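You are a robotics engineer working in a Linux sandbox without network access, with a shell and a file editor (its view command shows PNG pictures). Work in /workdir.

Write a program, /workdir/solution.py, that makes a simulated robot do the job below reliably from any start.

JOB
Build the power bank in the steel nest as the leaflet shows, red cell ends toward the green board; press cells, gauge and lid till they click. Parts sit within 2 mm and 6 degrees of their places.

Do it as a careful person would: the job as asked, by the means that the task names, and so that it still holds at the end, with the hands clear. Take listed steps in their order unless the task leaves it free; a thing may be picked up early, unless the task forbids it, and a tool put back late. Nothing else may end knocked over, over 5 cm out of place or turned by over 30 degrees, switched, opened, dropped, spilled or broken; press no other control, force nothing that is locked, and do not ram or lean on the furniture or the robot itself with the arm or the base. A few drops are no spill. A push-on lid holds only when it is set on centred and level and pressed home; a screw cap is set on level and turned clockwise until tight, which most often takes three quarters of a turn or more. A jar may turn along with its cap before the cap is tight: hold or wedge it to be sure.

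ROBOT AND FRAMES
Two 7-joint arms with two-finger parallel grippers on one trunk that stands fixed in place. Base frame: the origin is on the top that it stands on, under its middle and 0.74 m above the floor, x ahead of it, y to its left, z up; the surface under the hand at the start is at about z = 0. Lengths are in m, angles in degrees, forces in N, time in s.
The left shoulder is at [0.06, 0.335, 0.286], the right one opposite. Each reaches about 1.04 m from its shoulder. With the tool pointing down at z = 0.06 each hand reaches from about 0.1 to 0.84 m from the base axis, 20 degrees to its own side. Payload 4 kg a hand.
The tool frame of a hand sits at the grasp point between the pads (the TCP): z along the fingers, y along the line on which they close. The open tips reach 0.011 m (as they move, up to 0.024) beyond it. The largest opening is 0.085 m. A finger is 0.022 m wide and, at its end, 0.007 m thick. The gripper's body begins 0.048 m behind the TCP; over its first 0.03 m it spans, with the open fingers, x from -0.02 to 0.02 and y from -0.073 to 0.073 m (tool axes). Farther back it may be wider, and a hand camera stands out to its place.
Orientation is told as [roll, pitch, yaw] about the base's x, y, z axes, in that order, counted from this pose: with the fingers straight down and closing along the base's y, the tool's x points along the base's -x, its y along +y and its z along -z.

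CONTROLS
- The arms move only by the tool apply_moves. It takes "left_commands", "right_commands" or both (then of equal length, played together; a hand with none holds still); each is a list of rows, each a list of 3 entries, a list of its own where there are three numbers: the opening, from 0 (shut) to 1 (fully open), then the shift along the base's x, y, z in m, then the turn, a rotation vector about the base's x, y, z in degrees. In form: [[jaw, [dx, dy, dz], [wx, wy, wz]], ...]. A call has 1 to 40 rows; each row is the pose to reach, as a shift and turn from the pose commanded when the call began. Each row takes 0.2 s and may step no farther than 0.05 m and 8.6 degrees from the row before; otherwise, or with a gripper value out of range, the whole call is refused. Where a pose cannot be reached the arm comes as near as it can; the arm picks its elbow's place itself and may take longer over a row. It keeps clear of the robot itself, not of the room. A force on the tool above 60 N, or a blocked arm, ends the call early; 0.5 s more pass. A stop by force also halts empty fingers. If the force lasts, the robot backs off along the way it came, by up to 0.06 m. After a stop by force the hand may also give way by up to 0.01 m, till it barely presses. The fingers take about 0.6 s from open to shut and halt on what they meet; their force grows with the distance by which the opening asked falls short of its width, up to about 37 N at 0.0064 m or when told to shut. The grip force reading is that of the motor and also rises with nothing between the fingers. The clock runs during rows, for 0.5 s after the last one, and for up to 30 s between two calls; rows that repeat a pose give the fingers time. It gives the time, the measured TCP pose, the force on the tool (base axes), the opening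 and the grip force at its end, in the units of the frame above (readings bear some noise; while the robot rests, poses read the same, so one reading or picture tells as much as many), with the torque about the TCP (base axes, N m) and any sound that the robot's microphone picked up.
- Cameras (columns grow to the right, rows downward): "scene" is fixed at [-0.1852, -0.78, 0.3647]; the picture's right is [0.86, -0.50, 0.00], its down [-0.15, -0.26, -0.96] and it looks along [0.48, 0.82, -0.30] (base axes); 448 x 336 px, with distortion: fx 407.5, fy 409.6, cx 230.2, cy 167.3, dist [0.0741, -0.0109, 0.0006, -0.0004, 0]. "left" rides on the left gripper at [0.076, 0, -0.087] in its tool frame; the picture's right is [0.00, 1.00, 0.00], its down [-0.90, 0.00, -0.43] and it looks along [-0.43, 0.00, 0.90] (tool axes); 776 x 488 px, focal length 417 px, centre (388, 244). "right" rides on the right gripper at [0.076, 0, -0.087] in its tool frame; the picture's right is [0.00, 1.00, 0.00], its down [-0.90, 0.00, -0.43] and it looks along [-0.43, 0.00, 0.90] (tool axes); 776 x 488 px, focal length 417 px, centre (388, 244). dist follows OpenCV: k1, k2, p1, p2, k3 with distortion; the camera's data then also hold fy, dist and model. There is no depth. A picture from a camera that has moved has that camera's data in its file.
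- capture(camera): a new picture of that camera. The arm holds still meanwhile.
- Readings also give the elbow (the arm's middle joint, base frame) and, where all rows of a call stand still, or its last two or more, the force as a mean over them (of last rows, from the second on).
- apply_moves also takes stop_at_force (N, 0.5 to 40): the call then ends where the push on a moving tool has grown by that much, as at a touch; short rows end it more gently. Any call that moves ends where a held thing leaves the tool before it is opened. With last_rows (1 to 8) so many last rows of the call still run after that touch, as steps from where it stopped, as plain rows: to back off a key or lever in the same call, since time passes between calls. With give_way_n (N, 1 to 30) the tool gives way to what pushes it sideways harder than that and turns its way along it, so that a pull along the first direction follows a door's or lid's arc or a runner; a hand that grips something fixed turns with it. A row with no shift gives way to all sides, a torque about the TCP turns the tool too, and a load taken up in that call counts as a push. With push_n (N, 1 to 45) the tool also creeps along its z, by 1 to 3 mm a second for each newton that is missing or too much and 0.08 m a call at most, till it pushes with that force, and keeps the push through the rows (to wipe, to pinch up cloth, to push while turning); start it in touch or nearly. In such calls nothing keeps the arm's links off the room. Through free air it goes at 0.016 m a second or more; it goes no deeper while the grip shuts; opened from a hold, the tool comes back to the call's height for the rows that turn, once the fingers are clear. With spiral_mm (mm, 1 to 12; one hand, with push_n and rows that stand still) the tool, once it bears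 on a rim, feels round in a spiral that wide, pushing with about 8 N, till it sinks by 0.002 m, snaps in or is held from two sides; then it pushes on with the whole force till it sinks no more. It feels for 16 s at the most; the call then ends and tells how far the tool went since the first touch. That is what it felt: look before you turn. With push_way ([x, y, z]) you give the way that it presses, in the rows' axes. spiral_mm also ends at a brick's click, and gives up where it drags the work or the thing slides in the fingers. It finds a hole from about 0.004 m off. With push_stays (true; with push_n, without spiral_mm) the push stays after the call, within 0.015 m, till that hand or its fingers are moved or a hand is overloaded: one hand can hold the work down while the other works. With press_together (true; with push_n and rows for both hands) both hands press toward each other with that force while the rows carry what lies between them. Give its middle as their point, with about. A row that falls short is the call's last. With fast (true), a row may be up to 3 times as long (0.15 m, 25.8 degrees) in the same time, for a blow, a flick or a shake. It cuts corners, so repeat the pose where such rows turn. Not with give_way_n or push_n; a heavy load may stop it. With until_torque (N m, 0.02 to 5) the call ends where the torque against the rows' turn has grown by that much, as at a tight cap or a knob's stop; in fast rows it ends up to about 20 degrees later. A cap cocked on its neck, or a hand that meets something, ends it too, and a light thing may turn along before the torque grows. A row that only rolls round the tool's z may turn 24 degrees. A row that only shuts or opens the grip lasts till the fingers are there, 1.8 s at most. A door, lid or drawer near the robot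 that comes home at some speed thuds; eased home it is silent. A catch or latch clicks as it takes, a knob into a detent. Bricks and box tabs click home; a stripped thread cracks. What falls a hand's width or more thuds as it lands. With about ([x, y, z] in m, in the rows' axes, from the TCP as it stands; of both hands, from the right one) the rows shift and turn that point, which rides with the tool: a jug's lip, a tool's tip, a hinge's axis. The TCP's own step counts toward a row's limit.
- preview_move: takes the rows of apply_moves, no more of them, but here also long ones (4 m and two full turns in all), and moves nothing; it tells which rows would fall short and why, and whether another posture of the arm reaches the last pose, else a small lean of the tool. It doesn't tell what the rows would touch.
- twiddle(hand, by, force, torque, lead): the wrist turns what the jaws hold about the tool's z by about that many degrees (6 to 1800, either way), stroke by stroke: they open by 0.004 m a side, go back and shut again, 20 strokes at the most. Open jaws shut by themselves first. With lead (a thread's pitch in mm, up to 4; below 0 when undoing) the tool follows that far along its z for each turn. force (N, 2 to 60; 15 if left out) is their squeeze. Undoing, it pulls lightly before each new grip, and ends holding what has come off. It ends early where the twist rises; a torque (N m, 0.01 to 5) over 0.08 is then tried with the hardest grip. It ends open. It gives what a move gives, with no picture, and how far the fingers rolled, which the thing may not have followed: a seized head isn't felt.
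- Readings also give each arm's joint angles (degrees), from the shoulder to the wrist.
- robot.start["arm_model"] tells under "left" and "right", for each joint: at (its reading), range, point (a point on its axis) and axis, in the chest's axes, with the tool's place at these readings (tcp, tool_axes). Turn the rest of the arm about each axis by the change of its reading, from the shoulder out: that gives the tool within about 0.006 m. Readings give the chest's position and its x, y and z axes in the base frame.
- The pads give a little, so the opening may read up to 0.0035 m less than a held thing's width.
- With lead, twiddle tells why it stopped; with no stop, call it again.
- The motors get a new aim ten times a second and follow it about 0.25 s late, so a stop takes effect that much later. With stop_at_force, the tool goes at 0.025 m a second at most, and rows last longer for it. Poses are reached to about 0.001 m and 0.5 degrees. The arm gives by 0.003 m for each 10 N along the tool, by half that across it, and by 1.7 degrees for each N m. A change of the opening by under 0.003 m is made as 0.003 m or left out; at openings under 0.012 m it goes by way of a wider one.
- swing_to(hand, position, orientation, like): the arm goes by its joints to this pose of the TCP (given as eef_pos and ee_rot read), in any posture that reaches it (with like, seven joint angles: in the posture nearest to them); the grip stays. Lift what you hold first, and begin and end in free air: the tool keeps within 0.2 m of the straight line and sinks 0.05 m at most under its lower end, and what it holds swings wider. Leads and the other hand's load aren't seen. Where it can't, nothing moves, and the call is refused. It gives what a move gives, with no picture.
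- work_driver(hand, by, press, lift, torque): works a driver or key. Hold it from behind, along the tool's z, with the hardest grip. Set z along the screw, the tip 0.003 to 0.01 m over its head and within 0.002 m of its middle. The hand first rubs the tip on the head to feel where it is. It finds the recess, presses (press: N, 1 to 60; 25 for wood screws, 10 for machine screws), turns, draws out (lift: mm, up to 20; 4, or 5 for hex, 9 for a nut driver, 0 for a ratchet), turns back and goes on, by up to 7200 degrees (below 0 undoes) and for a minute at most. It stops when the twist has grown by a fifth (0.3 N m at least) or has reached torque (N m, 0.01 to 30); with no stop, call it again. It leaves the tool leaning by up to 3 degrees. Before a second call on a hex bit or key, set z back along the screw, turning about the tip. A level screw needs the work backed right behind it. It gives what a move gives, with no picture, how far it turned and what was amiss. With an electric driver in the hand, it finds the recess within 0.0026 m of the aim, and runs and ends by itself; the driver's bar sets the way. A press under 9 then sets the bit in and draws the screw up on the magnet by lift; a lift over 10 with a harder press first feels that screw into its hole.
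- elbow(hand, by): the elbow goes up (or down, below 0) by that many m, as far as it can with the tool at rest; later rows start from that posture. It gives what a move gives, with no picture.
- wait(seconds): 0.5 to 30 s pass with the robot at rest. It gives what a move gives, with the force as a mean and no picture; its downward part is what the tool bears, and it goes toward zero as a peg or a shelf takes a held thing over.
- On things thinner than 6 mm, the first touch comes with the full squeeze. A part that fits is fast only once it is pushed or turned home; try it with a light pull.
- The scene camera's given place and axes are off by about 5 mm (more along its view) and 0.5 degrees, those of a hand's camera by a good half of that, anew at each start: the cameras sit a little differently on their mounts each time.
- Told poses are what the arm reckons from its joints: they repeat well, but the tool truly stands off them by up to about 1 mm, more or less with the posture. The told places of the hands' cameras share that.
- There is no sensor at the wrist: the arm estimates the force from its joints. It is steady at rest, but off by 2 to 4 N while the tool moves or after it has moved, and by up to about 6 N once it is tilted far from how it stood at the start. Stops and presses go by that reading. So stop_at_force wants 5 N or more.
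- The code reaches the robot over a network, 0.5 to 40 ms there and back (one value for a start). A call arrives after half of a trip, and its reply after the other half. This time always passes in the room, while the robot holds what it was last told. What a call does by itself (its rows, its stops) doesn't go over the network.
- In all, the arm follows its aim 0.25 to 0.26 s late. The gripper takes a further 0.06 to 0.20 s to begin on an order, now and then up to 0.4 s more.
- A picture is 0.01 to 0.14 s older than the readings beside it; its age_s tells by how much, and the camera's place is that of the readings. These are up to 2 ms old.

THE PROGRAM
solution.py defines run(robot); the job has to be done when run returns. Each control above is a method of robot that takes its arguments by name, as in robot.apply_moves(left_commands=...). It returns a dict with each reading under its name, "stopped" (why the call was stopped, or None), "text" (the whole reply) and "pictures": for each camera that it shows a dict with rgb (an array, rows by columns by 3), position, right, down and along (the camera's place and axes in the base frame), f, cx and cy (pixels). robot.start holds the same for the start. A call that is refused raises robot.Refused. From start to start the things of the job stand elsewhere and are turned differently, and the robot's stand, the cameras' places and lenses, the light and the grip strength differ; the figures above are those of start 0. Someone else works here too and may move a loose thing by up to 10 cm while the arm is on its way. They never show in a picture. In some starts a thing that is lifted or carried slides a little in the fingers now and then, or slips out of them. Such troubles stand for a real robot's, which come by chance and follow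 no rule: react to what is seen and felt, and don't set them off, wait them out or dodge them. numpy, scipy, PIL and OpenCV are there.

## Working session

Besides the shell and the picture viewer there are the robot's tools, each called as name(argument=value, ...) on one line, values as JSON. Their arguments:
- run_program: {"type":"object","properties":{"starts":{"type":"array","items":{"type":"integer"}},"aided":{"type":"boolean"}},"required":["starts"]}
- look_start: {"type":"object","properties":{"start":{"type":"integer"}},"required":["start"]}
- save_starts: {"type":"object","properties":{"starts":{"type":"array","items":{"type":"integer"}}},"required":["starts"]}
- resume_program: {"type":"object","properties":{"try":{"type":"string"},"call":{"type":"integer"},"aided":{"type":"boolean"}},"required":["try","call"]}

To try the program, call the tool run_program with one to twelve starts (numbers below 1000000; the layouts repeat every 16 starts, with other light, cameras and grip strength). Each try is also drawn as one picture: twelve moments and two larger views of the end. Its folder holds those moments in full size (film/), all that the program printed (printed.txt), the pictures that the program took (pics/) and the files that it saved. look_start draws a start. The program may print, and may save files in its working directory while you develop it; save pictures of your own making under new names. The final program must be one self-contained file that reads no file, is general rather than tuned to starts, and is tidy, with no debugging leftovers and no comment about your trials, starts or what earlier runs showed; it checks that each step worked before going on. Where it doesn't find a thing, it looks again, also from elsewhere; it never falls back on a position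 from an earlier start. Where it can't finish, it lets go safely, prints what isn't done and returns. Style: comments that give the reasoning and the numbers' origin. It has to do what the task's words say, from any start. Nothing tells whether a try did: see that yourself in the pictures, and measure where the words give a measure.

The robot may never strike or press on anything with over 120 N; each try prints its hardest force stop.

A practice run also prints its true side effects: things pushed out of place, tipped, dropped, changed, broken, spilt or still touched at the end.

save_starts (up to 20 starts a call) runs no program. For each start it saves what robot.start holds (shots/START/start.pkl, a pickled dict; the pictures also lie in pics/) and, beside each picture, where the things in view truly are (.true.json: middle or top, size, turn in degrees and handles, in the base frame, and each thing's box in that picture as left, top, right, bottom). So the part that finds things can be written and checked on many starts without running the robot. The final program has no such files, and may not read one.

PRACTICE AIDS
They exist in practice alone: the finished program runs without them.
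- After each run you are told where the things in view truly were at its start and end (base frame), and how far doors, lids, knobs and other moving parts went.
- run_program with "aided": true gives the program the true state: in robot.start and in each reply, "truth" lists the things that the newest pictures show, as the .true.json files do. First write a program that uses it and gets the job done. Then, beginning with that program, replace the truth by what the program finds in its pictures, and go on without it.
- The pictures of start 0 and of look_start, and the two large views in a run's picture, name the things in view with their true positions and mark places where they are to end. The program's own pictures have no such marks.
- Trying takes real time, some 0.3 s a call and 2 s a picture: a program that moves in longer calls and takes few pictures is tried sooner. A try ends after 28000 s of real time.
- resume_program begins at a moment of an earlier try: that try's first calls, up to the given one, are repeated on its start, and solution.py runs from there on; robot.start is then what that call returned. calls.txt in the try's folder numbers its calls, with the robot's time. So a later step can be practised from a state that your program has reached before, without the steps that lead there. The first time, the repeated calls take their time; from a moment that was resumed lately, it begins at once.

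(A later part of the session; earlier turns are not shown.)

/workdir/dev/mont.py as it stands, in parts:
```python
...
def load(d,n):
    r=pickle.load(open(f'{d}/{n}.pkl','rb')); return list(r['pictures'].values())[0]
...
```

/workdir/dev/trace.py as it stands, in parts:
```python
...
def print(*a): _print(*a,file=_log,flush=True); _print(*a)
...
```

run_program(starts=[1016,1019,1020,1022,1023,1015,1017,1011,1021,1018])

```text
start 1016: the program ran to its end; ended at 1304 s after 793 calls; force stops 0; side effects: none; picture: runs/043_start1016/film.png
truly, at the start (base frame, m): power bank shell middle [0.411, -0.064, 0.016], turned -90.0 degrees; black contact plate middle [0.317, -0.227, 0.017], turned -65.0 degrees; yellow contact plate middle [0.426, -0.261, 0.017], turned -18.0 degrees; red contact plate middle [0.347, -0.306, 0.017], turned 170.0 degrees; charger board middle [0.258, -0.229, 0.02], turned 0.0 degrees; push button middle [0.465, -0.27, 0.005], turned 90.0 degrees; round cell middle [0.409, 0.131, 0.017], turned -90.0 degrees; round cell middle [0.313, 0.105, 0.017], turned 55.0 degrees; round cell middle [0.45, 0.084, 0.017], turned 81.0 degrees; round cell middle [0.202, 0.083, 0.017], turned -155.0 degrees; charge gauge middle [0.288, -0.299, 0.02], turned -90.0 degrees; power bank lid middle [0.208, -0.064, 0.014], turned -90.0 degrees; power bank leaflet middle [0.58, -0.064, 0.133], turned -90.0 degrees; assembly nest middle [0.305, -0.064, 0.015], turned -90.0 degrees; battery job board middle [0.313, -0.064, 0.008], turned -90.0 degrees
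truly, at the end (base frame, m): power bank shell middle [0.306, -0.065, 0.024], turned -90.0 degrees; charger board middle [0.306, -0.139, 0.032], turned -90.0 degrees; push button middle [0.318, -0.132, 0.035], turned -169.0 degrees; charge gauge middle [0.299, -0.132, 0.033], turned -90.0 degrees; power bank lid middle [0.306, -0.065, 0.033], turned -90.0 degrees; assembly nest middle [0.305, -0.065, 0.015], turned -90.0 degrees; battery job board middle [0.313, -0.064, 0.008], turned -90.0 degrees; power bank leaflet middle [0.58, -0.064, 0.133], turned -90.0 degrees
black plate: stopped (right hand): the held thing left the tool; the commanded pose is now the measured one
black plate: the black plate isn't where it was
black plate: the fingers can't get at the black plate
black plate: the fingers didn't close on the black plate
black plate: the black plate isn't where it was
black plate: the black plate has moved
black plate: the black plate has moved
The power bank is built.

start 1019: the program ran to its end; ended at 1024 s after 650 calls; force stops 0; side effects: none; picture: runs/043_start1019/film.png
truly, at the start (base frame, m): power bank shell middle [0.461, -0.064, 0.016], turned -90.0 degrees; black contact plate middle [0.401, -0.249, 0.017], turned -171.0 degrees; yellow contact plate middle [0.471, -0.272, 0.017], turned 93.0 degrees; red contact plate middle [0.251, -0.3, 0.017], turned -26.0 degrees; charger board middle [0.308, -0.229, 0.02], turned 0.0 degrees; push button middle [0.241, -0.201, 0.014], turned 73.0 degrees; round cell middle [0.473, 0.086, 0.017], turned 44.0 degrees; round cell middle [0.399, 0.131, 0.017], turned 90.0 degrees; round cell middle [0.339, 0.131, 0.017], turned 90.0 degrees; round cell middle [0.481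, 0.235, 0.009], turned -11.0 degrees; charge gauge middle [0.338, -0.299, 0.02], turned -90.0 degrees; power bank lid middle [0.207, -0.07, 0.012], turned 98.0 degrees; power bank leaflet middle [0.63, -0.064, 0.133], turned -90.0 degrees; assembly nest middle [0.355, -0.064, 0.015], turned -90.0 degrees; battery job board middle [0.363, -0.064, 0.008], turned -90.0 degrees
truly, at the end (base frame, m): power bank shell middle [0.356, -0.065, 0.024], turned -90.0 degrees; charger board middle [0.356, -0.14, 0.032], turned -90.0 degrees; push button middle [0.368, -0.132, 0.035], turned 78.0 degrees; charge gauge middle [0.349, -0.132, 0.033], turned -89.0 degrees; power bank lid middle [0.356, -0.065, 0.033], turned -90.0 degrees; assembly nest middle [0.356, -0.065, 0.015], turned -90.0 degrees; battery job board middle [0.363, -0.064, 0.008], turned -90.0 degrees; power bank leaflet middle [0.63, -0.064, 0.133], turned -90.0 degrees
shell: the shell has moved
The power bank is built.

start 1020: the program ran to its end; ended at 1022 s after 625 calls; force stops 0; side effects: none; picture: runs/043_start1020/film.png
truly, at the start (base frame, m): power bank shell middle [0.411, -0.064, 0.016], turned -90.0 degrees; black contact plate middle [0.309, -0.244, 0.017], turned -60.0 degrees; yellow contact plate middle [0.378, -0.228, 0.017], turned -90.0 degrees; red contact plate middle [0.213, -0.273, 0.017], turned -79.0 degrees; charger board middle [0.258, -0.229, 0.02], turned 0.0 degrees; push button middle [0.226, -0.122, 0.014], turned -162.0 degrees; round cell middle [0.437, 0.083, 0.017], turned -110.0 degrees; round cell middle [0.349, 0.131, 0.017], turned 90.0 degrees; round cell middle [0.289, 0.131, 0.017], turned 90.0 degrees; round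 cell middle [0.251, 0.161, 0.017], turned 88.0 degrees; charge gauge middle [0.288, -0.299, 0.02], turned -90.0 degrees; power bank leaflet middle [0.578, -0.081, 0.133], turned -90.0 degrees; assembly nest middle [0.305, -0.064, 0.015], turned -90.0 degrees; battery job board middle [0.313, -0.064, 0.008], turned -90.0 degrees
truly, at the end (base frame, m): power bank shell middle [0.306, -0.064, 0.024], turned -90.0 degrees; yellow contact plate middle [0.306, -0.047, 0.026], turned -90.0 degrees; red contact plate middle [0.306, -0.118, 0.026], turned 90.0 degrees; charger board middle [0.306, -0.139, 0.032], turned -90.0 degrees; push button middle [0.318, -0.131, 0.035], turned -157.0 degrees; round cell middle [0.295, -0.012, 0.027], turned -90.0 degrees; round cell middle [0.295, -0.082, 0.027], turned -90.0 degrees; round cell middle [0.317, -0.012, 0.027], turned -90.0 degrees; round cell middle [0.317, -0.082, 0.027], turned -90.0 degrees; charge gauge middle [0.299, -0.131, 0.033], turned -90.0 degrees; power bank lid middle [0.306, -0.064, 0.033], turned -90.0 degrees; assembly nest middle [0.305, -0.064, 0.015], turned -90.0 degrees; battery job board middle [0.313, -0.064, 0.008], turned -90.0 degrees; power bank leaflet middle [0.578, -0.081, 0.133], turned -90.0 degrees
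The power bank is built.

start 1022: the program ran to its end; ended at 1090 s after 649 calls; force stops 0; side effects: none; picture: runs/043_start1022/film.png
truly, at the start (base frame, m): power bank shell middle [0.411, -0.064, 0.016], turned -90.0 degrees; black contact plate middle [0.318, -0.215, 0.017], turned -128.0 degrees; yellow contact plate middle [0.448, -0.275, 0.017], turned -106.0 degrees; red contact plate middle [0.357, -0.33, 0.017], turned 51.0 degrees; charger board middle [0.258, -0.229, 0.02], turned 0.0 degrees; push button middle [0.152, -0.243, 0.005], turned -90.0 degrees; round cell middle [0.452, 0.111, 0.017], turned 79.0 degrees; round cell middle [0.349, 0.131, 0.017], turned 90.0 degrees; round cell middle [0.289, 0.131, 0.017], turned 90.0 degrees; round cell middle [0.294, 0.295, 0.009], turned 32.0 degrees; charge gauge middle [0.288, -0.299, 0.02], turned -90.0 degrees; power bank leaflet middle [0.58, -0.064, 0.133], turned -90.0 degrees; assembly nest middle [0.305, -0.064, 0.015], turned -90.0 degrees; battery job board middle [0.313, -0.064, 0.008], turned -90.0 degrees
truly, at the end (base frame, m): power bank shell middle [0.305, -0.064, 0.024], turned -90.0 degrees; black contact plate middle [0.306, 0.024, 0.026], turned 90.0 degrees; charger board middle [0.306, -0.138, 0.032], turned -90.0 degrees; push button middle [0.318, -0.13, 0.035], turned -34.0 degrees; charge gauge middle [0.299, -0.13, 0.033], turned -90.0 degrees; power bank lid middle [0.305, -0.064, 0.033], turned -90.0 degrees; assembly nest middle [0.305, -0.064, 0.015], turned -90.0 degrees; battery job board middle [0.313, -0.064, 0.008], turned -90.0 degrees; power bank leaflet middle [0.58, -0.064, 0.133], turned -90.0 degrees
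gauge: the gauge stopped 3.5 mm above its seat
The power bank is built.

start 1023: the program ran to its end; ended at 1103 s after 669 calls; force stops 0; side effects: none; picture: runs/043_start1023/film.png
truly, at the start (base frame, m): power bank shell middle [0.411, -0.064, 0.016], turned -90.0 degrees; black contact plate middle [0.365, -0.281, 0.017], turned 80.0 degrees; yellow contact plate middle [0.452, -0.246, 0.017], turned 19.0 degrees; red contact plate middle [0.467, -0.324, 0.009], turned 150.0 degrees; charger board middle [0.258, -0.229, 0.02], turned 0.0 degrees; push button middle [0.364, -0.333, 0.014], turned 13.0 degrees; round cell middle [0.424, 0.14, 0.017], turned -120.0 degrees; round cell middle [0.349, 0.131, 0.017], turned 90.0 degrees; round cell middle [0.289, 0.131, 0.017], turned 90.0 degrees; round cell middle [0.22, 0.195, 0.017], turned 79.0 degrees; charge gauge middle [0.288, -0.299, 0.02], turned -90.0 degrees; power bank lid middle [0.208, -0.064, 0.014], turned -90.0 degrees; power bank leaflet middle [0.58, -0.064, 0.133], turned -90.0 degrees; assembly nest middle [0.305, -0.064, 0.015], turned -90.0 degrees; battery job board middle [0.313, -0.064, 0.008], turned -90.0 degrees
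truly, at the end (base frame, m): power bank shell middle [0.305, -0.063, 0.024], turned -90.0 degrees; charger board middle [0.306, -0.137, 0.032], turned -90.0 degrees; push button middle [0.318, -0.13, 0.035], turned -41.0 degrees; charge gauge middle [0.299, -0.13, 0.033], turned -90.0 degrees; power bank lid middle [0.305, -0.063, 0.033], turned -90.0 degrees; assembly nest middle [0.305, -0.064, 0.015], turned -90.0 degrees; battery job board middle [0.313, -0.064, 0.008], turned -90.0 degrees; power bank leaflet middle [0.58, -0.064, 0.133], turned -90.0 degrees
cell: the cell has moved
The power bank is built.

start 1015: the program ran to its end; ended at 970 s after 602 calls; force stops 0; side effects: none; picture: runs/043_start1015/film.png
truly, at the start (base frame, m): power bank shell middle [0.411, -0.064, 0.016], turned -90.0 degrees; black contact plate middle [0.449, 0.095, 0.017], turned -28.0 degrees; yellow contact plate middle [0.307, -0.222, 0.017], turned 178.0 degrees; red contact plate middle [0.39, -0.326, 0.017], turned 25.0 degrees; charger board middle [0.258, -0.229, 0.02], turned 0.0 degrees; round cell middle [0.409, 0.131, 0.017], turned -90.0 degrees; round cell middle [0.349, 0.131, 0.017], turned 90.0 degrees; round cell middle [0.289, 0.131, 0.017], turned 90.0 degrees; round cell middle [0.309, 0.265, 0.009], turned 126.0 degrees; power bank lid middle [0.184, -0.319, 0.013], turned -103.0 degrees; power bank leaflet middle [0.575, -0.062, 0.133], turned -90.0 degrees; assembly nest middle [0.305, -0.064, 0.015], turned -90.0 degrees; battery job board middle [0.313, -0.064, 0.008], turned -90.0 degrees
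truly, at the end (base frame, m): power bank shell middle [0.305, -0.064, 0.024], turned -90.0 degrees; push button middle [0.318, -0.131, 0.035], turned -139.0 degrees; charge gauge middle [0.299, -0.131, 0.033], turned -90.0 degrees; power bank lid middle [0.305, -0.064, 0.033], turned -90.0 degrees; assembly nest middle [0.305, -0.064, 0.015], turned -90.0 degrees; battery job board middle [0.313, -0.064, 0.008], turned -90.0 degrees; power bank leaflet middle [0.575, -0.062, 0.133], turned -90.0 degrees
gauge: the gauge isn't where it was
The power bank is built.

start 1017: the program ran to its end; ended at 1528 s after 869 calls; force stops 0; side effects: none; picture: runs/043_start1017/film.png
truly, at the start (base frame, m): power bank shell middle [0.431, -0.078, 0.016], turned -90.0 degrees; black contact plate middle [0.382, -0.008, 0.017], turned 18.0 degrees; yellow contact plate middle [0.383, -0.277, 0.017], turned 102.0 degrees; red contact plate middle [0.158, -0.293, 0.007], turned -23.0 degrees; charger board middle [0.258, -0.229, 0.02], turned 0.0 degrees; push button middle [0.329, -0.332, 0.014], turned 141.0 degrees; round cell middle [0.304, 0.142, 0.017], turned -168.0 degrees; round cell middle [0.389, 0.149, 0.017], turned -94.0 degrees; round cell middle [0.394, 0.046, 0.017], turned 3.0 degrees; round cell middle [0.195, 0.178, 0.017], turned 168.0 degrees; charge gauge middle [0.288, -0.299, 0.02], turned -90.0 degrees; power bank lid middle [0.161, -0.066, 0.013], turned 107.0 degrees; power bank leaflet middle [0.577, -0.084, 0.133], turned -89.0 degrees; assembly nest middle [0.305, -0.064, 0.015], turned -90.0 degrees; battery job board middle [0.313, -0.064, 0.008], turned -90.0 degrees
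truly, at the end (base frame, m): power bank shell middle [0.306, -0.064, 0.024], turned -90.0 degrees; charger board middle [0.305, -0.138, 0.032], turned -90.0 degrees; push button middle [0.318, -0.13, 0.035], turned 46.0 degrees; charge gauge middle [0.298, -0.13, 0.033], turned -89.0 degrees; power bank lid middle [0.306, -0.064, 0.033], turned -90.0 degrees; assembly nest middle [0.305, -0.064, 0.015], turned -90.0 degrees; battery job board middle [0.313, -0.064, 0.008], turned -90.0 degrees; power bank leaflet middle [0.577, -0.084, 0.133], turned -89.0 degrees
The power bank is built.

start 1011: the program ran to its end; ended at 1371 s after 802 calls; force stops 0; side effects: none; picture: runs/043_start1011/film.png
truly, at the start (base frame, m): power bank shell middle [0.427, -0.091, 0.016], turned 89.0 degrees; black contact plate middle [0.307, -0.212, 0.017], turned -50.0 degrees; yellow contact plate middle [0.381, -0.136, 0.017], turned 180.0 degrees; red contact plate middle [0.372, -0.348, 0.005], turned -68.0 degrees; charger board middle [0.258, -0.229, 0.02], turned 0.0 degrees; push button middle [0.16, -0.282, 0.005], turned -90.0 degrees; round cell middle [0.409, 0.131, 0.017], turned -90.0 degrees; round cell middle [0.406, 0.04, 0.017], turned 157.0 degrees; round cell middle [0.289, 0.131, 0.017], turned 90.0 degrees; charge gauge middle [0.288, -0.299, 0.02], turned -90.0 degrees; power bank lid middle [0.208, -0.064, 0.014], turned -90.0 degrees; power bank leaflet middle [0.583, -0.056, 0.133], turned -89.0 degrees; assembly nest middle [0.305, -0.064, 0.015], turned -90.0 degrees; battery job board middle [0.313, -0.064, 0.008], turned -90.0 degrees
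truly, at the end (base frame, m): power bank shell middle [0.306, -0.064, 0.024], turned -90.0 degrees; charger board middle [0.306, -0.138, 0.032], turned -90.0 degrees; push button middle [0.318, -0.131, 0.035], turned -79.0 degrees; charge gauge middle [0.299, -0.131, 0.033], turned -90.0 degrees; power bank lid middle [0.306, -0.064, 0.033], turned -90.0 degrees; assembly nest middle [0.305, -0.064, 0.015], turned -90.0 degrees; battery job board middle [0.313, -0.064, 0.008], turned -90.0 degrees; power bank leaflet middle [0.583, -0.056, 0.133], turned -89.0 degrees
The power bank is built.

start 1021: the program ran to its end; ended at 2097 s after 1172 calls; force stops 0; side effects: none; picture: runs/043_start1021/film.png
truly, at the start (base frame, m): power bank shell middle [0.411, -0.064, 0.016], turned -90.0 degrees; black contact plate middle [0.464, -0.284, 0.009], turned 3.0 degrees; yellow contact plate middle [0.418, -0.23, 0.017], turned 115.0 degrees; red contact plate middle [0.41, -0.352, 0.006], turned 144.0 degrees; charger board middle [0.258, -0.229, 0.02], turned 0.0 degrees; push button middle [0.206, -0.348, 0.006], turned 24.0 degrees; round cell middle [0.434, 0.102, 0.017], turned 49.0 degrees; round cell middle [0.345, 0.139, 0.017], turned 11.0 degrees; round cell middle [0.289, 0.131, 0.017], turned 90.0 degrees; round cell middle [0.403, 0.218, 0.015], turned 103.0 degrees; charge gauge middle [0.288, -0.299, 0.02], turned -90.0 degrees; power bank lid middle [0.156, 0.08, 0.012], turned 106.0 degrees; power bank leaflet middle [0.58, -0.064, 0.133], turned -90.0 degrees; assembly nest middle [0.305, -0.064, 0.015], turned -90.0 degrees; battery job board middle [0.313, -0.064, 0.008], turned -90.0 degrees
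truly, at the end (base frame, m): power bank shell middle [0.306, -0.064, 0.024], turned -90.0 degrees; charger board middle [0.306, -0.138, 0.032], turned -90.0 degrees; push button middle [0.318, -0.131, 0.035], turned 107.0 degrees; charge gauge middle [0.299, -0.131, 0.033], turned -90.0 degrees; power bank lid middle [0.306, -0.064, 0.033], turned -90.0 degrees; assembly nest middle [0.305, -0.064, 0.015], turned -90.0 degrees; battery job board middle [0.313, -0.064, 0.008], turned -90.0 degrees; power bank leaflet middle [0.58, -0.064, 0.133], turned -90.0 degrees
red plate: the right arm has no clear way
red plate: the fingers didn't close on the red plate
red plate: a move was refused (it found no way there; nothing moved)
red plate: the red plate has moved
red plate: the red plate isn't where it was
red plate: the fingers didn't close on the red plate
cell: stopped in row 6 (left hand): the held thing left the tool; the commanded pose is now the measured one
cell: stopped (left hand): the held thing left the tool; the commanded pose is now the measured one
cell: the cell isn't where it was
cell: stopped (left hand): the held thing left the tool; the commanded pose is now the measured one
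The power bank is built.

start 1018: the program ran to its end; ended at 1268 s after 750 calls; force stops 0; side effects: none; picture: runs/043_start1018/film.png
truly, at the start (base frame, m): power bank shell middle [0.411, -0.064, 0.016], turned -90.0 degrees; black contact plate middle [0.365, -0.244, 0.017], turned 126.0 degrees; yellow contact plate middle [0.445, -0.223, 0.017], turned -166.0 degrees; red contact plate middle [0.361, -0.351, 0.006], turned -90.0 degrees; charger board middle [0.258, -0.229, 0.02], turned 0.0 degrees; push button middle [0.162, -0.303, 0.006], turned -44.0 degrees; round cell middle [0.398, 0.077, 0.017], turned 118.0 degrees; round cell middle [0.349, 0.131, 0.017], turned 90.0 degrees; round cell middle [0.465, 0.257, 0.009], turned -32.0 degrees; charge gauge middle [0.288, -0.299, 0.02], turned -90.0 degrees; power bank leaflet middle [0.58, -0.064, 0.133], turned -90.0 degrees; assembly nest middle [0.305, -0.064, 0.015], turned -90.0 degrees; battery job board middle [0.313, -0.064, 0.008], turned -90.0 degrees
truly, at the end (base frame, m): power bank shell middle [0.306, -0.064, 0.024], turned -90.0 degrees; charger board middle [0.305, -0.139, 0.032], turned -90.0 degrees; push button middle [0.317, -0.131, 0.035], turned -38.0 degrees; charge gauge middle [0.298, -0.131, 0.033], turned -89.0 degrees; power bank lid middle [0.306, -0.064, 0.033], turned -90.0 degrees; assembly nest middle [0.305, -0.064, 0.015], turned -90.0 degrees; battery job board middle [0.313, -0.064, 0.008], turned -90.0 degrees; power bank leaflet middle [0.58, -0.064, 0.133], turned -90.0 degrees
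The power bank is built.
```

```bash
cd /workdir; ls runs/043_start1016/pics | wc -l; ls runs/043_start1016/pics | tail -4; f=$(ls runs/043_start1016/pics/*.json | tail -1); head -c 600 $f
```

```text
248
844_left.json
844_left.png
847_left.json
847_left.png
{"position": [0.3509, 0.0079, 0.2684], "right": [1.0, 0.0022, -0.0023], "down": [0.003, -0.9032, 0.4291], "along": [-0.0012, -0.4291, -0.9032], "f": 416.7, "cx": 388.0, "cy": 244.0, "age_s": 0.046}
```

```bash
cd /workdir; cmp solution.py final_v1.py && echo same; ls runs | grep '^043'; ls runs/043_start1016 | head; ls runs/043_start1016/pics | wc -l; ls runs/043_start1016/pics | tail -8; cat runs/043_start1016/printed.txt
```

```text
same
043_start1011
043_start1015
043_start1016
043_start1017
043_start1018
043_start1019
043_start1020
043_start1021
043_start1022
043_start1023
calls.txt
film
film.png
pics
printed.txt
solution.py
248
823_left.json
823_left.png
826_left.json
826_left.png
844_left.json
844_left.png
847_left.json
847_left.png
black plate: stopped (right hand): the held thing left the tool; the commanded pose is now the measured one
black plate: the black plate isn't where it was
black plate: the fingers can't get at the black plate
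black plate: the fingers didn't close on the black plate
black plate: the black plate isn't where it was
black plate: the black plate has moved
black plate: the black plate has moved
The power bank is built.
```

```bash
cd /workdir; export OMP_NUM_THREADS=1; cat > dev/inside.py <<'EOF'
import sys, glob, json, os, re
import numpy as np, cv2
run = sys.argv[1]
starts = sys.argv[2:]
tiles=[]
for s in starts:
    d=f'runs/{run}_start{s}/pics'
    fs=sorted(glob.glob(d+'/*_left.json')+glob.glob(d+'/*_right.json'), key=lambda f:int(os.path.basename(f).split('_')[0]))
    cx0 = 0.355 if s=='1019' else 0.305
    best=[]
    for f in fs:
        j=json.load(open(f))
        if 'position' not in j: continue
        P=np.array(j['position']);R=np.array([j['right'],j['down'],j['along']])
        def proj(X):
            c=(X-P)@R.T
            return np.stack([j['f']*c[...,0]/c[...,2]+j['cx'], j['f']*c[...,1]/c[...,2]+j['cy']],-1), c[...,2]
        C=np.array([[cx0+a,-0.064+b,0.02] for a in(-.05,.05) for b in(-.095,.095)])
        uv,z=proj(C)
        if (z<=0).any() or uv[:,0].min()<0 or uv[:,0].max()>776 or uv[:,1].min()<0 or uv[:,1].max()>488: continue
        im=cv2.imread(f[:-5]+'.png')
        xs=np.linspace(cx0+.06,cx0-.06,300); ys=np.linspace(-0.064+.11,-0.064-.11,550)
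        X=np.stack([np.repeat(xs[:,None],len(ys),1),np.repeat(ys[None],len(xs),0),np.full((len(xs),len(ys)),0.02)],-1)
        m,_=proj(X)
        r=cv2.remap(im,m[...,0].astype('f4'),m[...,1].astype('f4'),cv2.INTER_CUBIC)
        h=cv2.cvtColor(r,cv2.COLOR_BGR2HSV)
        blue=((h[...,0]>95)&(h[...,0]<125)&(h[...,1]>110)&(h[...,2]>50)).mean()
        best.append((f,blue,r))
    print(s,[(os.path.basename(f)[:-5],round(b,2)) for f,b,_ in best[-12:]])
    top=max(b for _,b,_ in best)
    f,b,r=[t for t in best if t[1]>0.8*top][-1]
    cv2.putText(r,f'{s} {os.path.basename(f)[:-5]}',(4,16),0,0.55,(0,255,255),2)
    tiles.append(r)
while len(tiles)%2: tiles.append(np.zeros_like(tiles[0]))
cv2.imwrite('pics/m.png',np.vstack([np.hstack(tiles[i:i+2]) for i in range(0,len(tiles),2)]))
EOF
python3 dev/inside.py 043 1016 1019 1020 1022 1023 1015 1017 1011 1021 1018
```

```text
1016 [('248_left', np.float64(0.0)), ('285_left', np.float64(0.0)), ('312_left', np.float64(0.0)), ('332_left', np.float64(0.0)), ('372_left', np.float64(0.0)), ('639_left', np.float64(0.17)), ('642_left', np.float64(0.17)), ('676_left', np.float64(0.17)), ('679_left', np.float64(0.17)), ('693_left', np.float64(0.18)), ('789_left', np.float64(0.14)), ('792_left', np.float64(0.19))]
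1019 [('361_left', np.float64(0.08)), ('364_left', np.float64(0.08)), ('379_left', np.float64(0.08)), ('382_left', np.float64(0.08)), ('406_left', np.float64(0.1)), ('465_left', np.float64(0.12)), ('533_left', np.float64(0.16)), ('536_left', np.float64(0.16)), ('572_left', np.float64(0.16)), ('575_left', np.float64(0.16)), ('595_left', np.float64(0.16)), ('632_left', np.float64(0.16))]
1020 [('382_left', np.float64(0.09)), ('510_left', np.float64(0.16)), ('513_left', np.float64(0.16)), ('549_left', np.float64(0.16)), ('552_left', np.float64(0.16)), ('569_left', np.float64(0.17)), ('578_left', np.float64(0.14)), ('581_left', np.float64(0.15)), ('613_left', np.float64(0.09)), ('655_right', np.float64(0.0)), ('671_right', np.float64(0.0)), ('674_right', np.float64(0.0))]
1022 [('257_right', np.float64(0.04)), ('261_right', np.float64(0.04)), ('274_right', np.float64(0.04)), ('278_right', np.float64(0.04)), ('419_right', np.float64(0.13)), ('488_left', np.float64(0.17)), ('491_left', np.float64(0.18)), ('534_left', np.float64(0.18)), ('537_left', np.float64(0.18)), ('553_left', np.float64(0.18)), ('604_left', np.float64(0.2)), ('636_left', np.float64(0.18))]
1023 [('379_right', np.float64(0.09)), ('382_right', np.float64(0.08)), ('397_right', np.float64(0.09)), ('401_right', np.float64(0.09)), ('493_right', np.float64(0.13)), ('561_left', np.float64(0.16)), ('564_left', np.float64(0.16)), ('598_left', np.float64(0.16)), ('601_left', np.float64(0.16)), ('614_left', np.float64(0.17)), ('661_right', np.float64(0.14)), ('666_right', np.float64(0.19))]
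1015 [('274_right', np.float64(0.04)), ('309_right', np.float64(0.08)), ('312_right', np.float64(0.08)), ('325_right', np.float64(0.08)), ('329_right', np.float64(0.08)), ('353_right', np.float64(0.1)), ('487_left', np.float64(0.18)), ('490_left', np.float64(0.18)), ('533_left', np.float64(0.18)), ('536_left', np.float64(0.18)), ('553_left', np.float64(0.18)), ('593_left', np.float64(0.18))]
1017 [('703_right', np.float64(0.12)), ('771_left', np.float64(0.16)), ('774_left', np.float64(0.16)), ('808_left', np.float64(0.16)), ('811_left', np.float64(0.16)), ('826_left', np.float64(0.17)), ('868_left', np.float64(0.14)), ('871_left', np.float64(0.19)), ('903_left', np.float64(0.0)), ('906_left', np.float64(0.0)), ('921_left', np.float64(0.0)), ('924_left', np.float64(0.0))]
1011 [('276_right', np.float64(0.0)), ('293_right', np.float64(0.0)), ('385_right', np.float64(0.0)), ('481_right', np.float64(0.07)), ('484_right', np.float64(0.07)), ('498_right', np.float64(0.07)), ('501_right', np.float64(0.07)), ('561_right', np.float64(0.09)), ('581_right', np.float64(0.1)), ('708_left', np.float64(0.17)), ('762_left', np.float64(0.15)), ('796_left', np.float64(0.17))]
1021 [('806_left', np.float64(0.04)), ('822_left', np.float64(0.04)), ('825_left', np.float64(0.04)), ('908_right', np.float64(0.08)), ('911_right', np.float64(0.09)), ('924_right', np.float64(0.09)), ('927_right', np.float64(0.08)), ('949_right', np.float64(0.1)), ('1007_right', np.float64(0.13)), ('1133_left', np.float64(0.17)), ('1177_left', np.float64(0.12)), ('1230_left', np.float64(0.0))]
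1018 [('249_right', np.float64(0.0)), ('335_right', np.float64(0.0)), ('535_right', np.float64(0.12)), ('605_left', np.float64(0.16)), ('608_left', np.float64(0.16)), ('644_left', np.float64(0.16)), ('647_left', np.float64(0.16)), ('661_left', np.float64(0.16)), ('691_left', np.float64(0.03)), ('708_left', np.float64(0.12)), ('711_left', np.float64(0.14)), ('740_left', np.float64(0.16))]
```

View /workdir/pics/m.png

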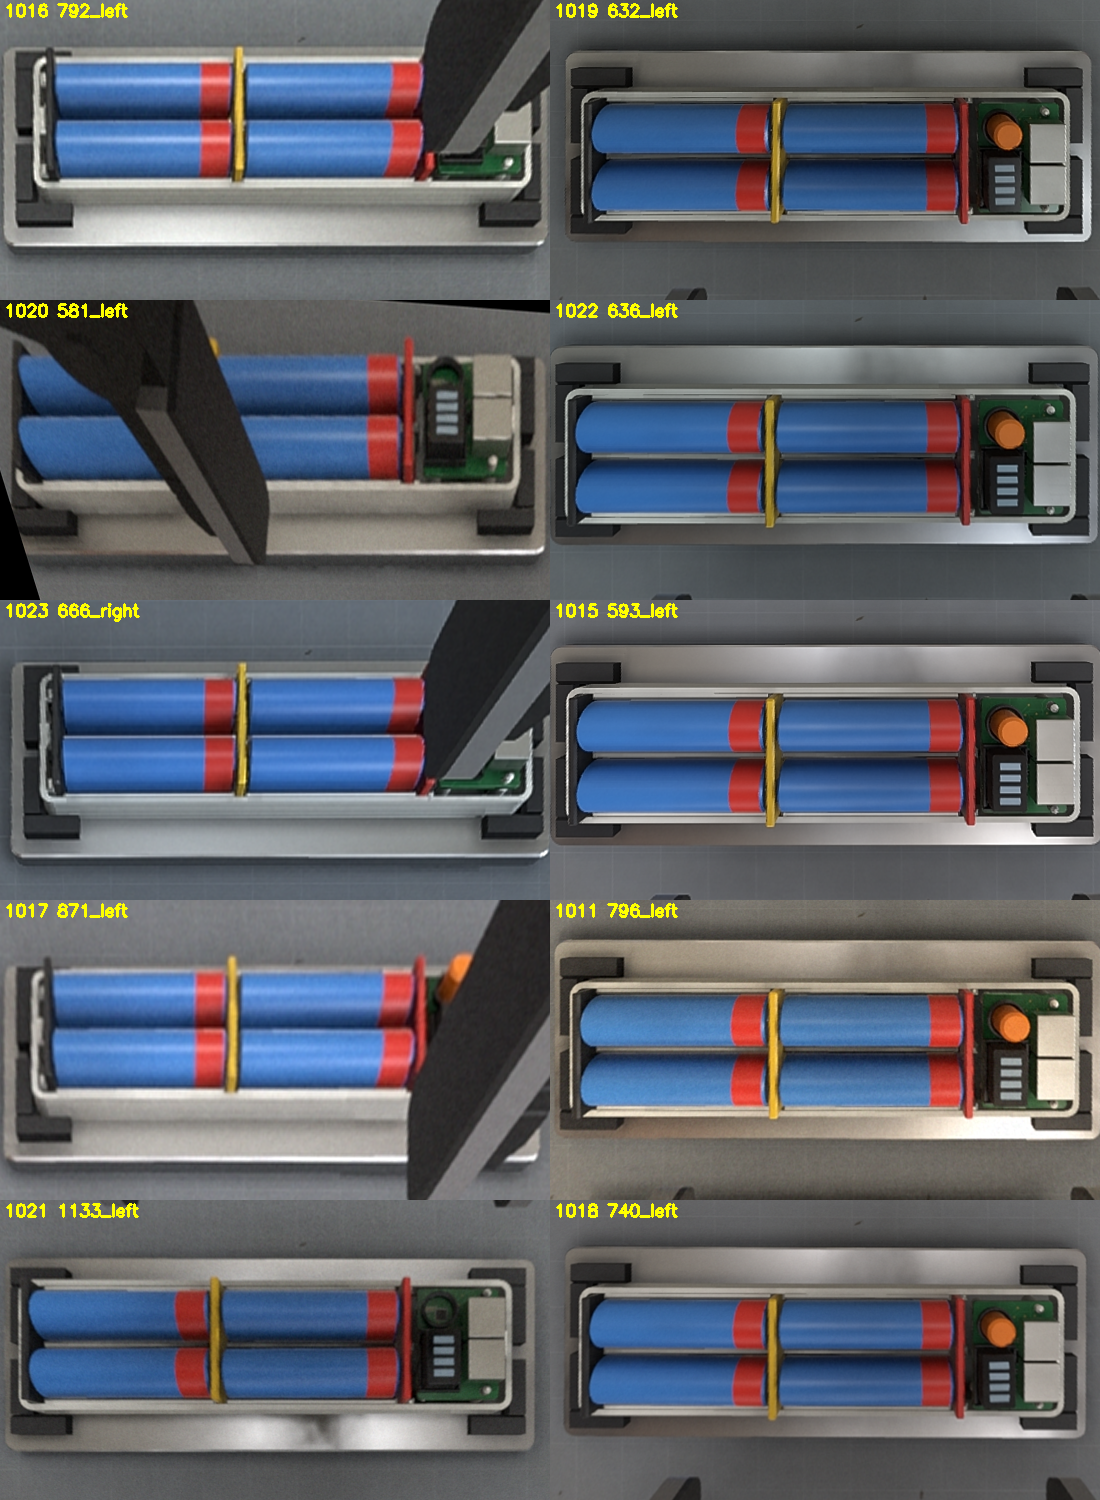

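```bash
cd /workdir; export OMP_NUM_THREADS=1; cat > dev/inside2.py <<'EOF'
import sys, json, numpy as np, cv2
tiles=[]
for a in sys.argv[1:]:
    s,n=a.split(':')
    f=f'runs/043_start{s}/pics/{n}'
    j=json.load(open(f+'.json')); im=cv2.imread(f+'.png')
    P=np.array(j['position']);R=np.array([j['right'],j['down'],j['along']])
    xs=np.linspace(.305+.055,.305-.055,330); ys=np.linspace(-0.064+.11,-0.064-.11,660)
    X=np.stack([np.repeat(xs[:,None],len(ys),1),np.repeat(ys[None],len(xs),0),np.full((len(xs),len(ys)),0.02)],-1)
    c=(X-P)@R.T
    r=cv2.remap(im,(j['f']*c[...,0]/c[...,2]+j['cx']).astype('f4'),(j['f']*c[...,1]/c[...,2]+j['cy']).astype('f4'),cv2.INTER_CUBIC)
    r=(255*(r/255.)**0.75).astype('u1')
    cv2.putText(r,a,(4,16),0,0.55,(0,255,255),2); tiles.append(r)
while len(tiles)%2: tiles.append(np.zeros_like(tiles[0]))
cv2.imwrite('pics/m.png',np.vstack([np.hstack(tiles[i:i+2]) for i in range(0,len(tiles),2)]))
EOF
L1=$(ls runs/043_start1021/pics/*.png | xargs -n1 basename | sort -n | tail -1 | sed 's/.png//'); L2=$(ls runs/043_start1016/pics/*.png | xargs -n1 basename | sort -n | tail -1| sed 's/.png//'); echo $L1 $L2
python3 dev/inside2.py 1020:569_left 1020:674_right 1016:693_left 1016:372_left 1021:1177_left 1021:1230_left
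```

```text
1233_left 847_left
```

View /workdir/pics/m.png

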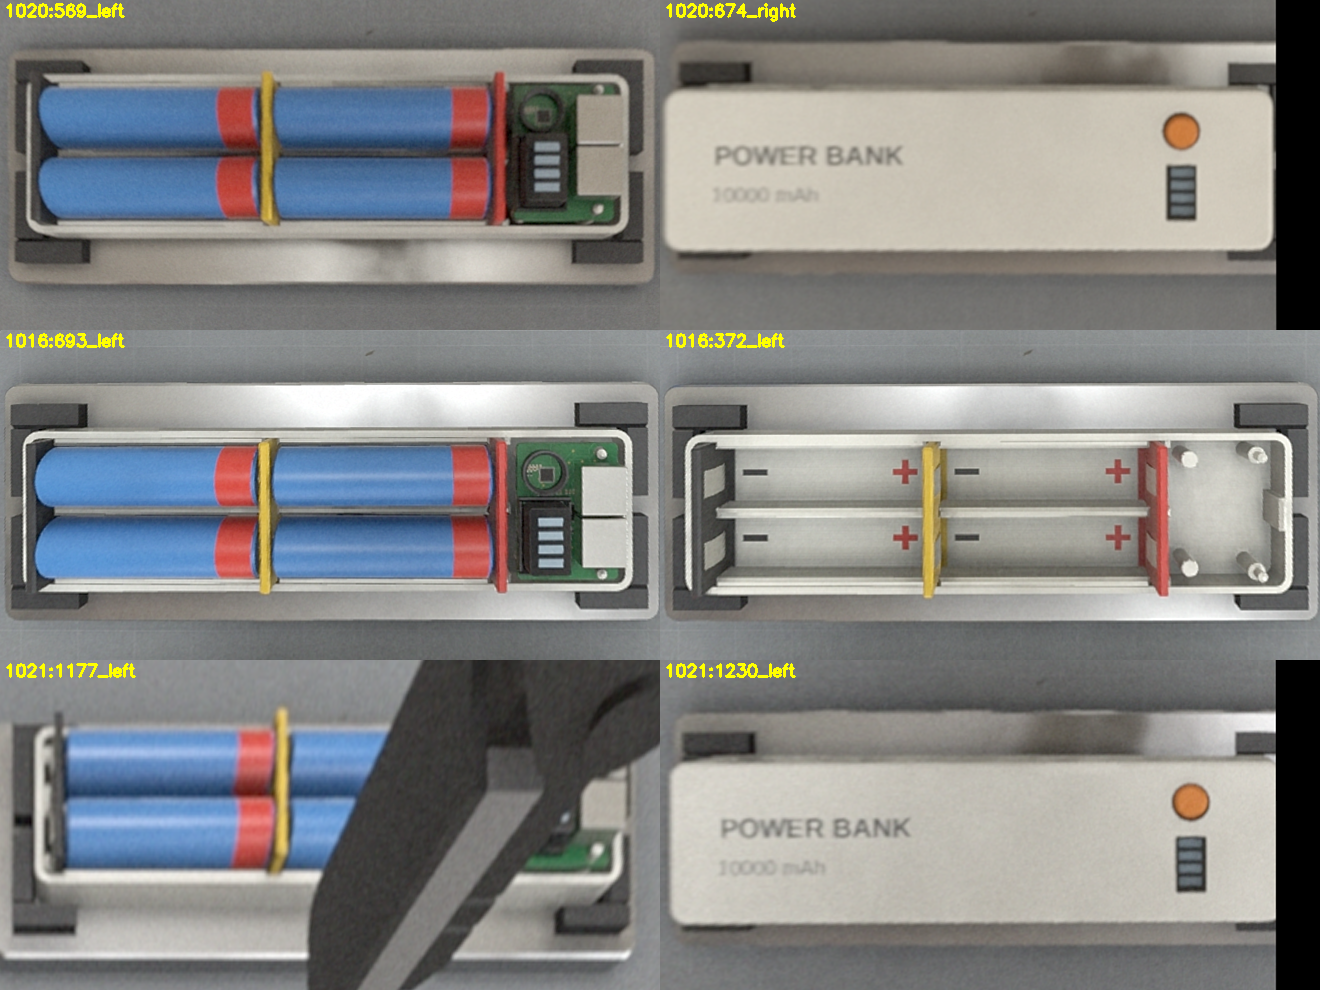

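```bash
cd /workdir; cmp solution.py runs/043_start1018/solution.py && echo "same as tested"; grep -nE "open\(|imread|imwrite|np\.load|np\.save|pickle|truth|debug|TODO|start [0-9]|trial|earlier run" solution.py; grep -nE "^(import|from) " solution.py; grep -n "print(" solution.py; for s in 1016 1019 1020 1022 1023 1015 1017 1011 1021 1018; do echo "== $s"; cat runs/043_start$s/printed.txt; done
```

```text
same as tested
560:        """The summed fit for many trial poses at once; moved has a row for each."""
603:    def _search(self, trials, width):
609:            tried = np.vstack([best, best[chance.integers(len(best), size=trials)]
610:                               + chance.normal(size=(trials, len(self.x))) * self.spread * scale])
822:        """The fingers take 0.6 s and may start 0.6 s late, so they get six rows."""
8:import itertools
10:import cv2
11:import numpy as np
12:from scipy.ndimage import gaussian_filter1d, maximum_filter1d
13:from scipy.spatial import ConvexHull, cKDTree
14:from scipy.spatial.distance import cdist
15:from scipy.spatial.transform import Rotation
1859:                print(f"{kind.name}: {trouble}")
1890:                print(f"looking round: {trouble}")
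1923:                print(f"standing clear: {trouble}")
1932:            return print("The power bank is built.")
1934:            print(f"Stopped because {reason}.")
1937:    print("Not fitted:", ", ".join(kind.name for _, (kind, _, _) in job.steps_left()))
== 1016
black plate: stopped (right hand): the held thing left the tool; the commanded pose is now the measured one
black plate: the black plate isn't where it was
black plate: the fingers can't get at the black plate
black plate: the fingers didn't close on the black plate
black plate: the black plate isn't where it was
black plate: the black plate has moved
black plate: the black plate has moved
The power bank is built.
== 1019
shell: the shell has moved
The power bank is built.
== 1020
The power bank is built.
== 1022
gauge: the gauge stopped 3.5 mm above its seat
The power bank is built.
== 1023
cell: the cell has moved
The power bank is built.
== 1015
gauge: the gauge isn't where it was
The power bank is built.
== 1017
The power bank is built.
== 1011
The power bank is built.
== 1021
red plate: the right arm has no clear way
red plate: the fingers didn't close on the red plate
red plate: a move was refused (it found no way there; nothing moved)
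red plate: the red plate has moved
red plate: the red plate isn't where it was
red plate: the fingers didn't close on the red plate
cell: stopped in row 6 (left hand): the held thing left the tool; the commanded pose is now the measured one
cell: stopped (left hand): the held thing left the tool; the commanded pose is now the measured one
cell: the cell isn't where it was
cell: stopped (left hand): the held thing left the tool; the commanded pose is now the measured one
The power bank is built.
== 1018
The power bank is built.
```

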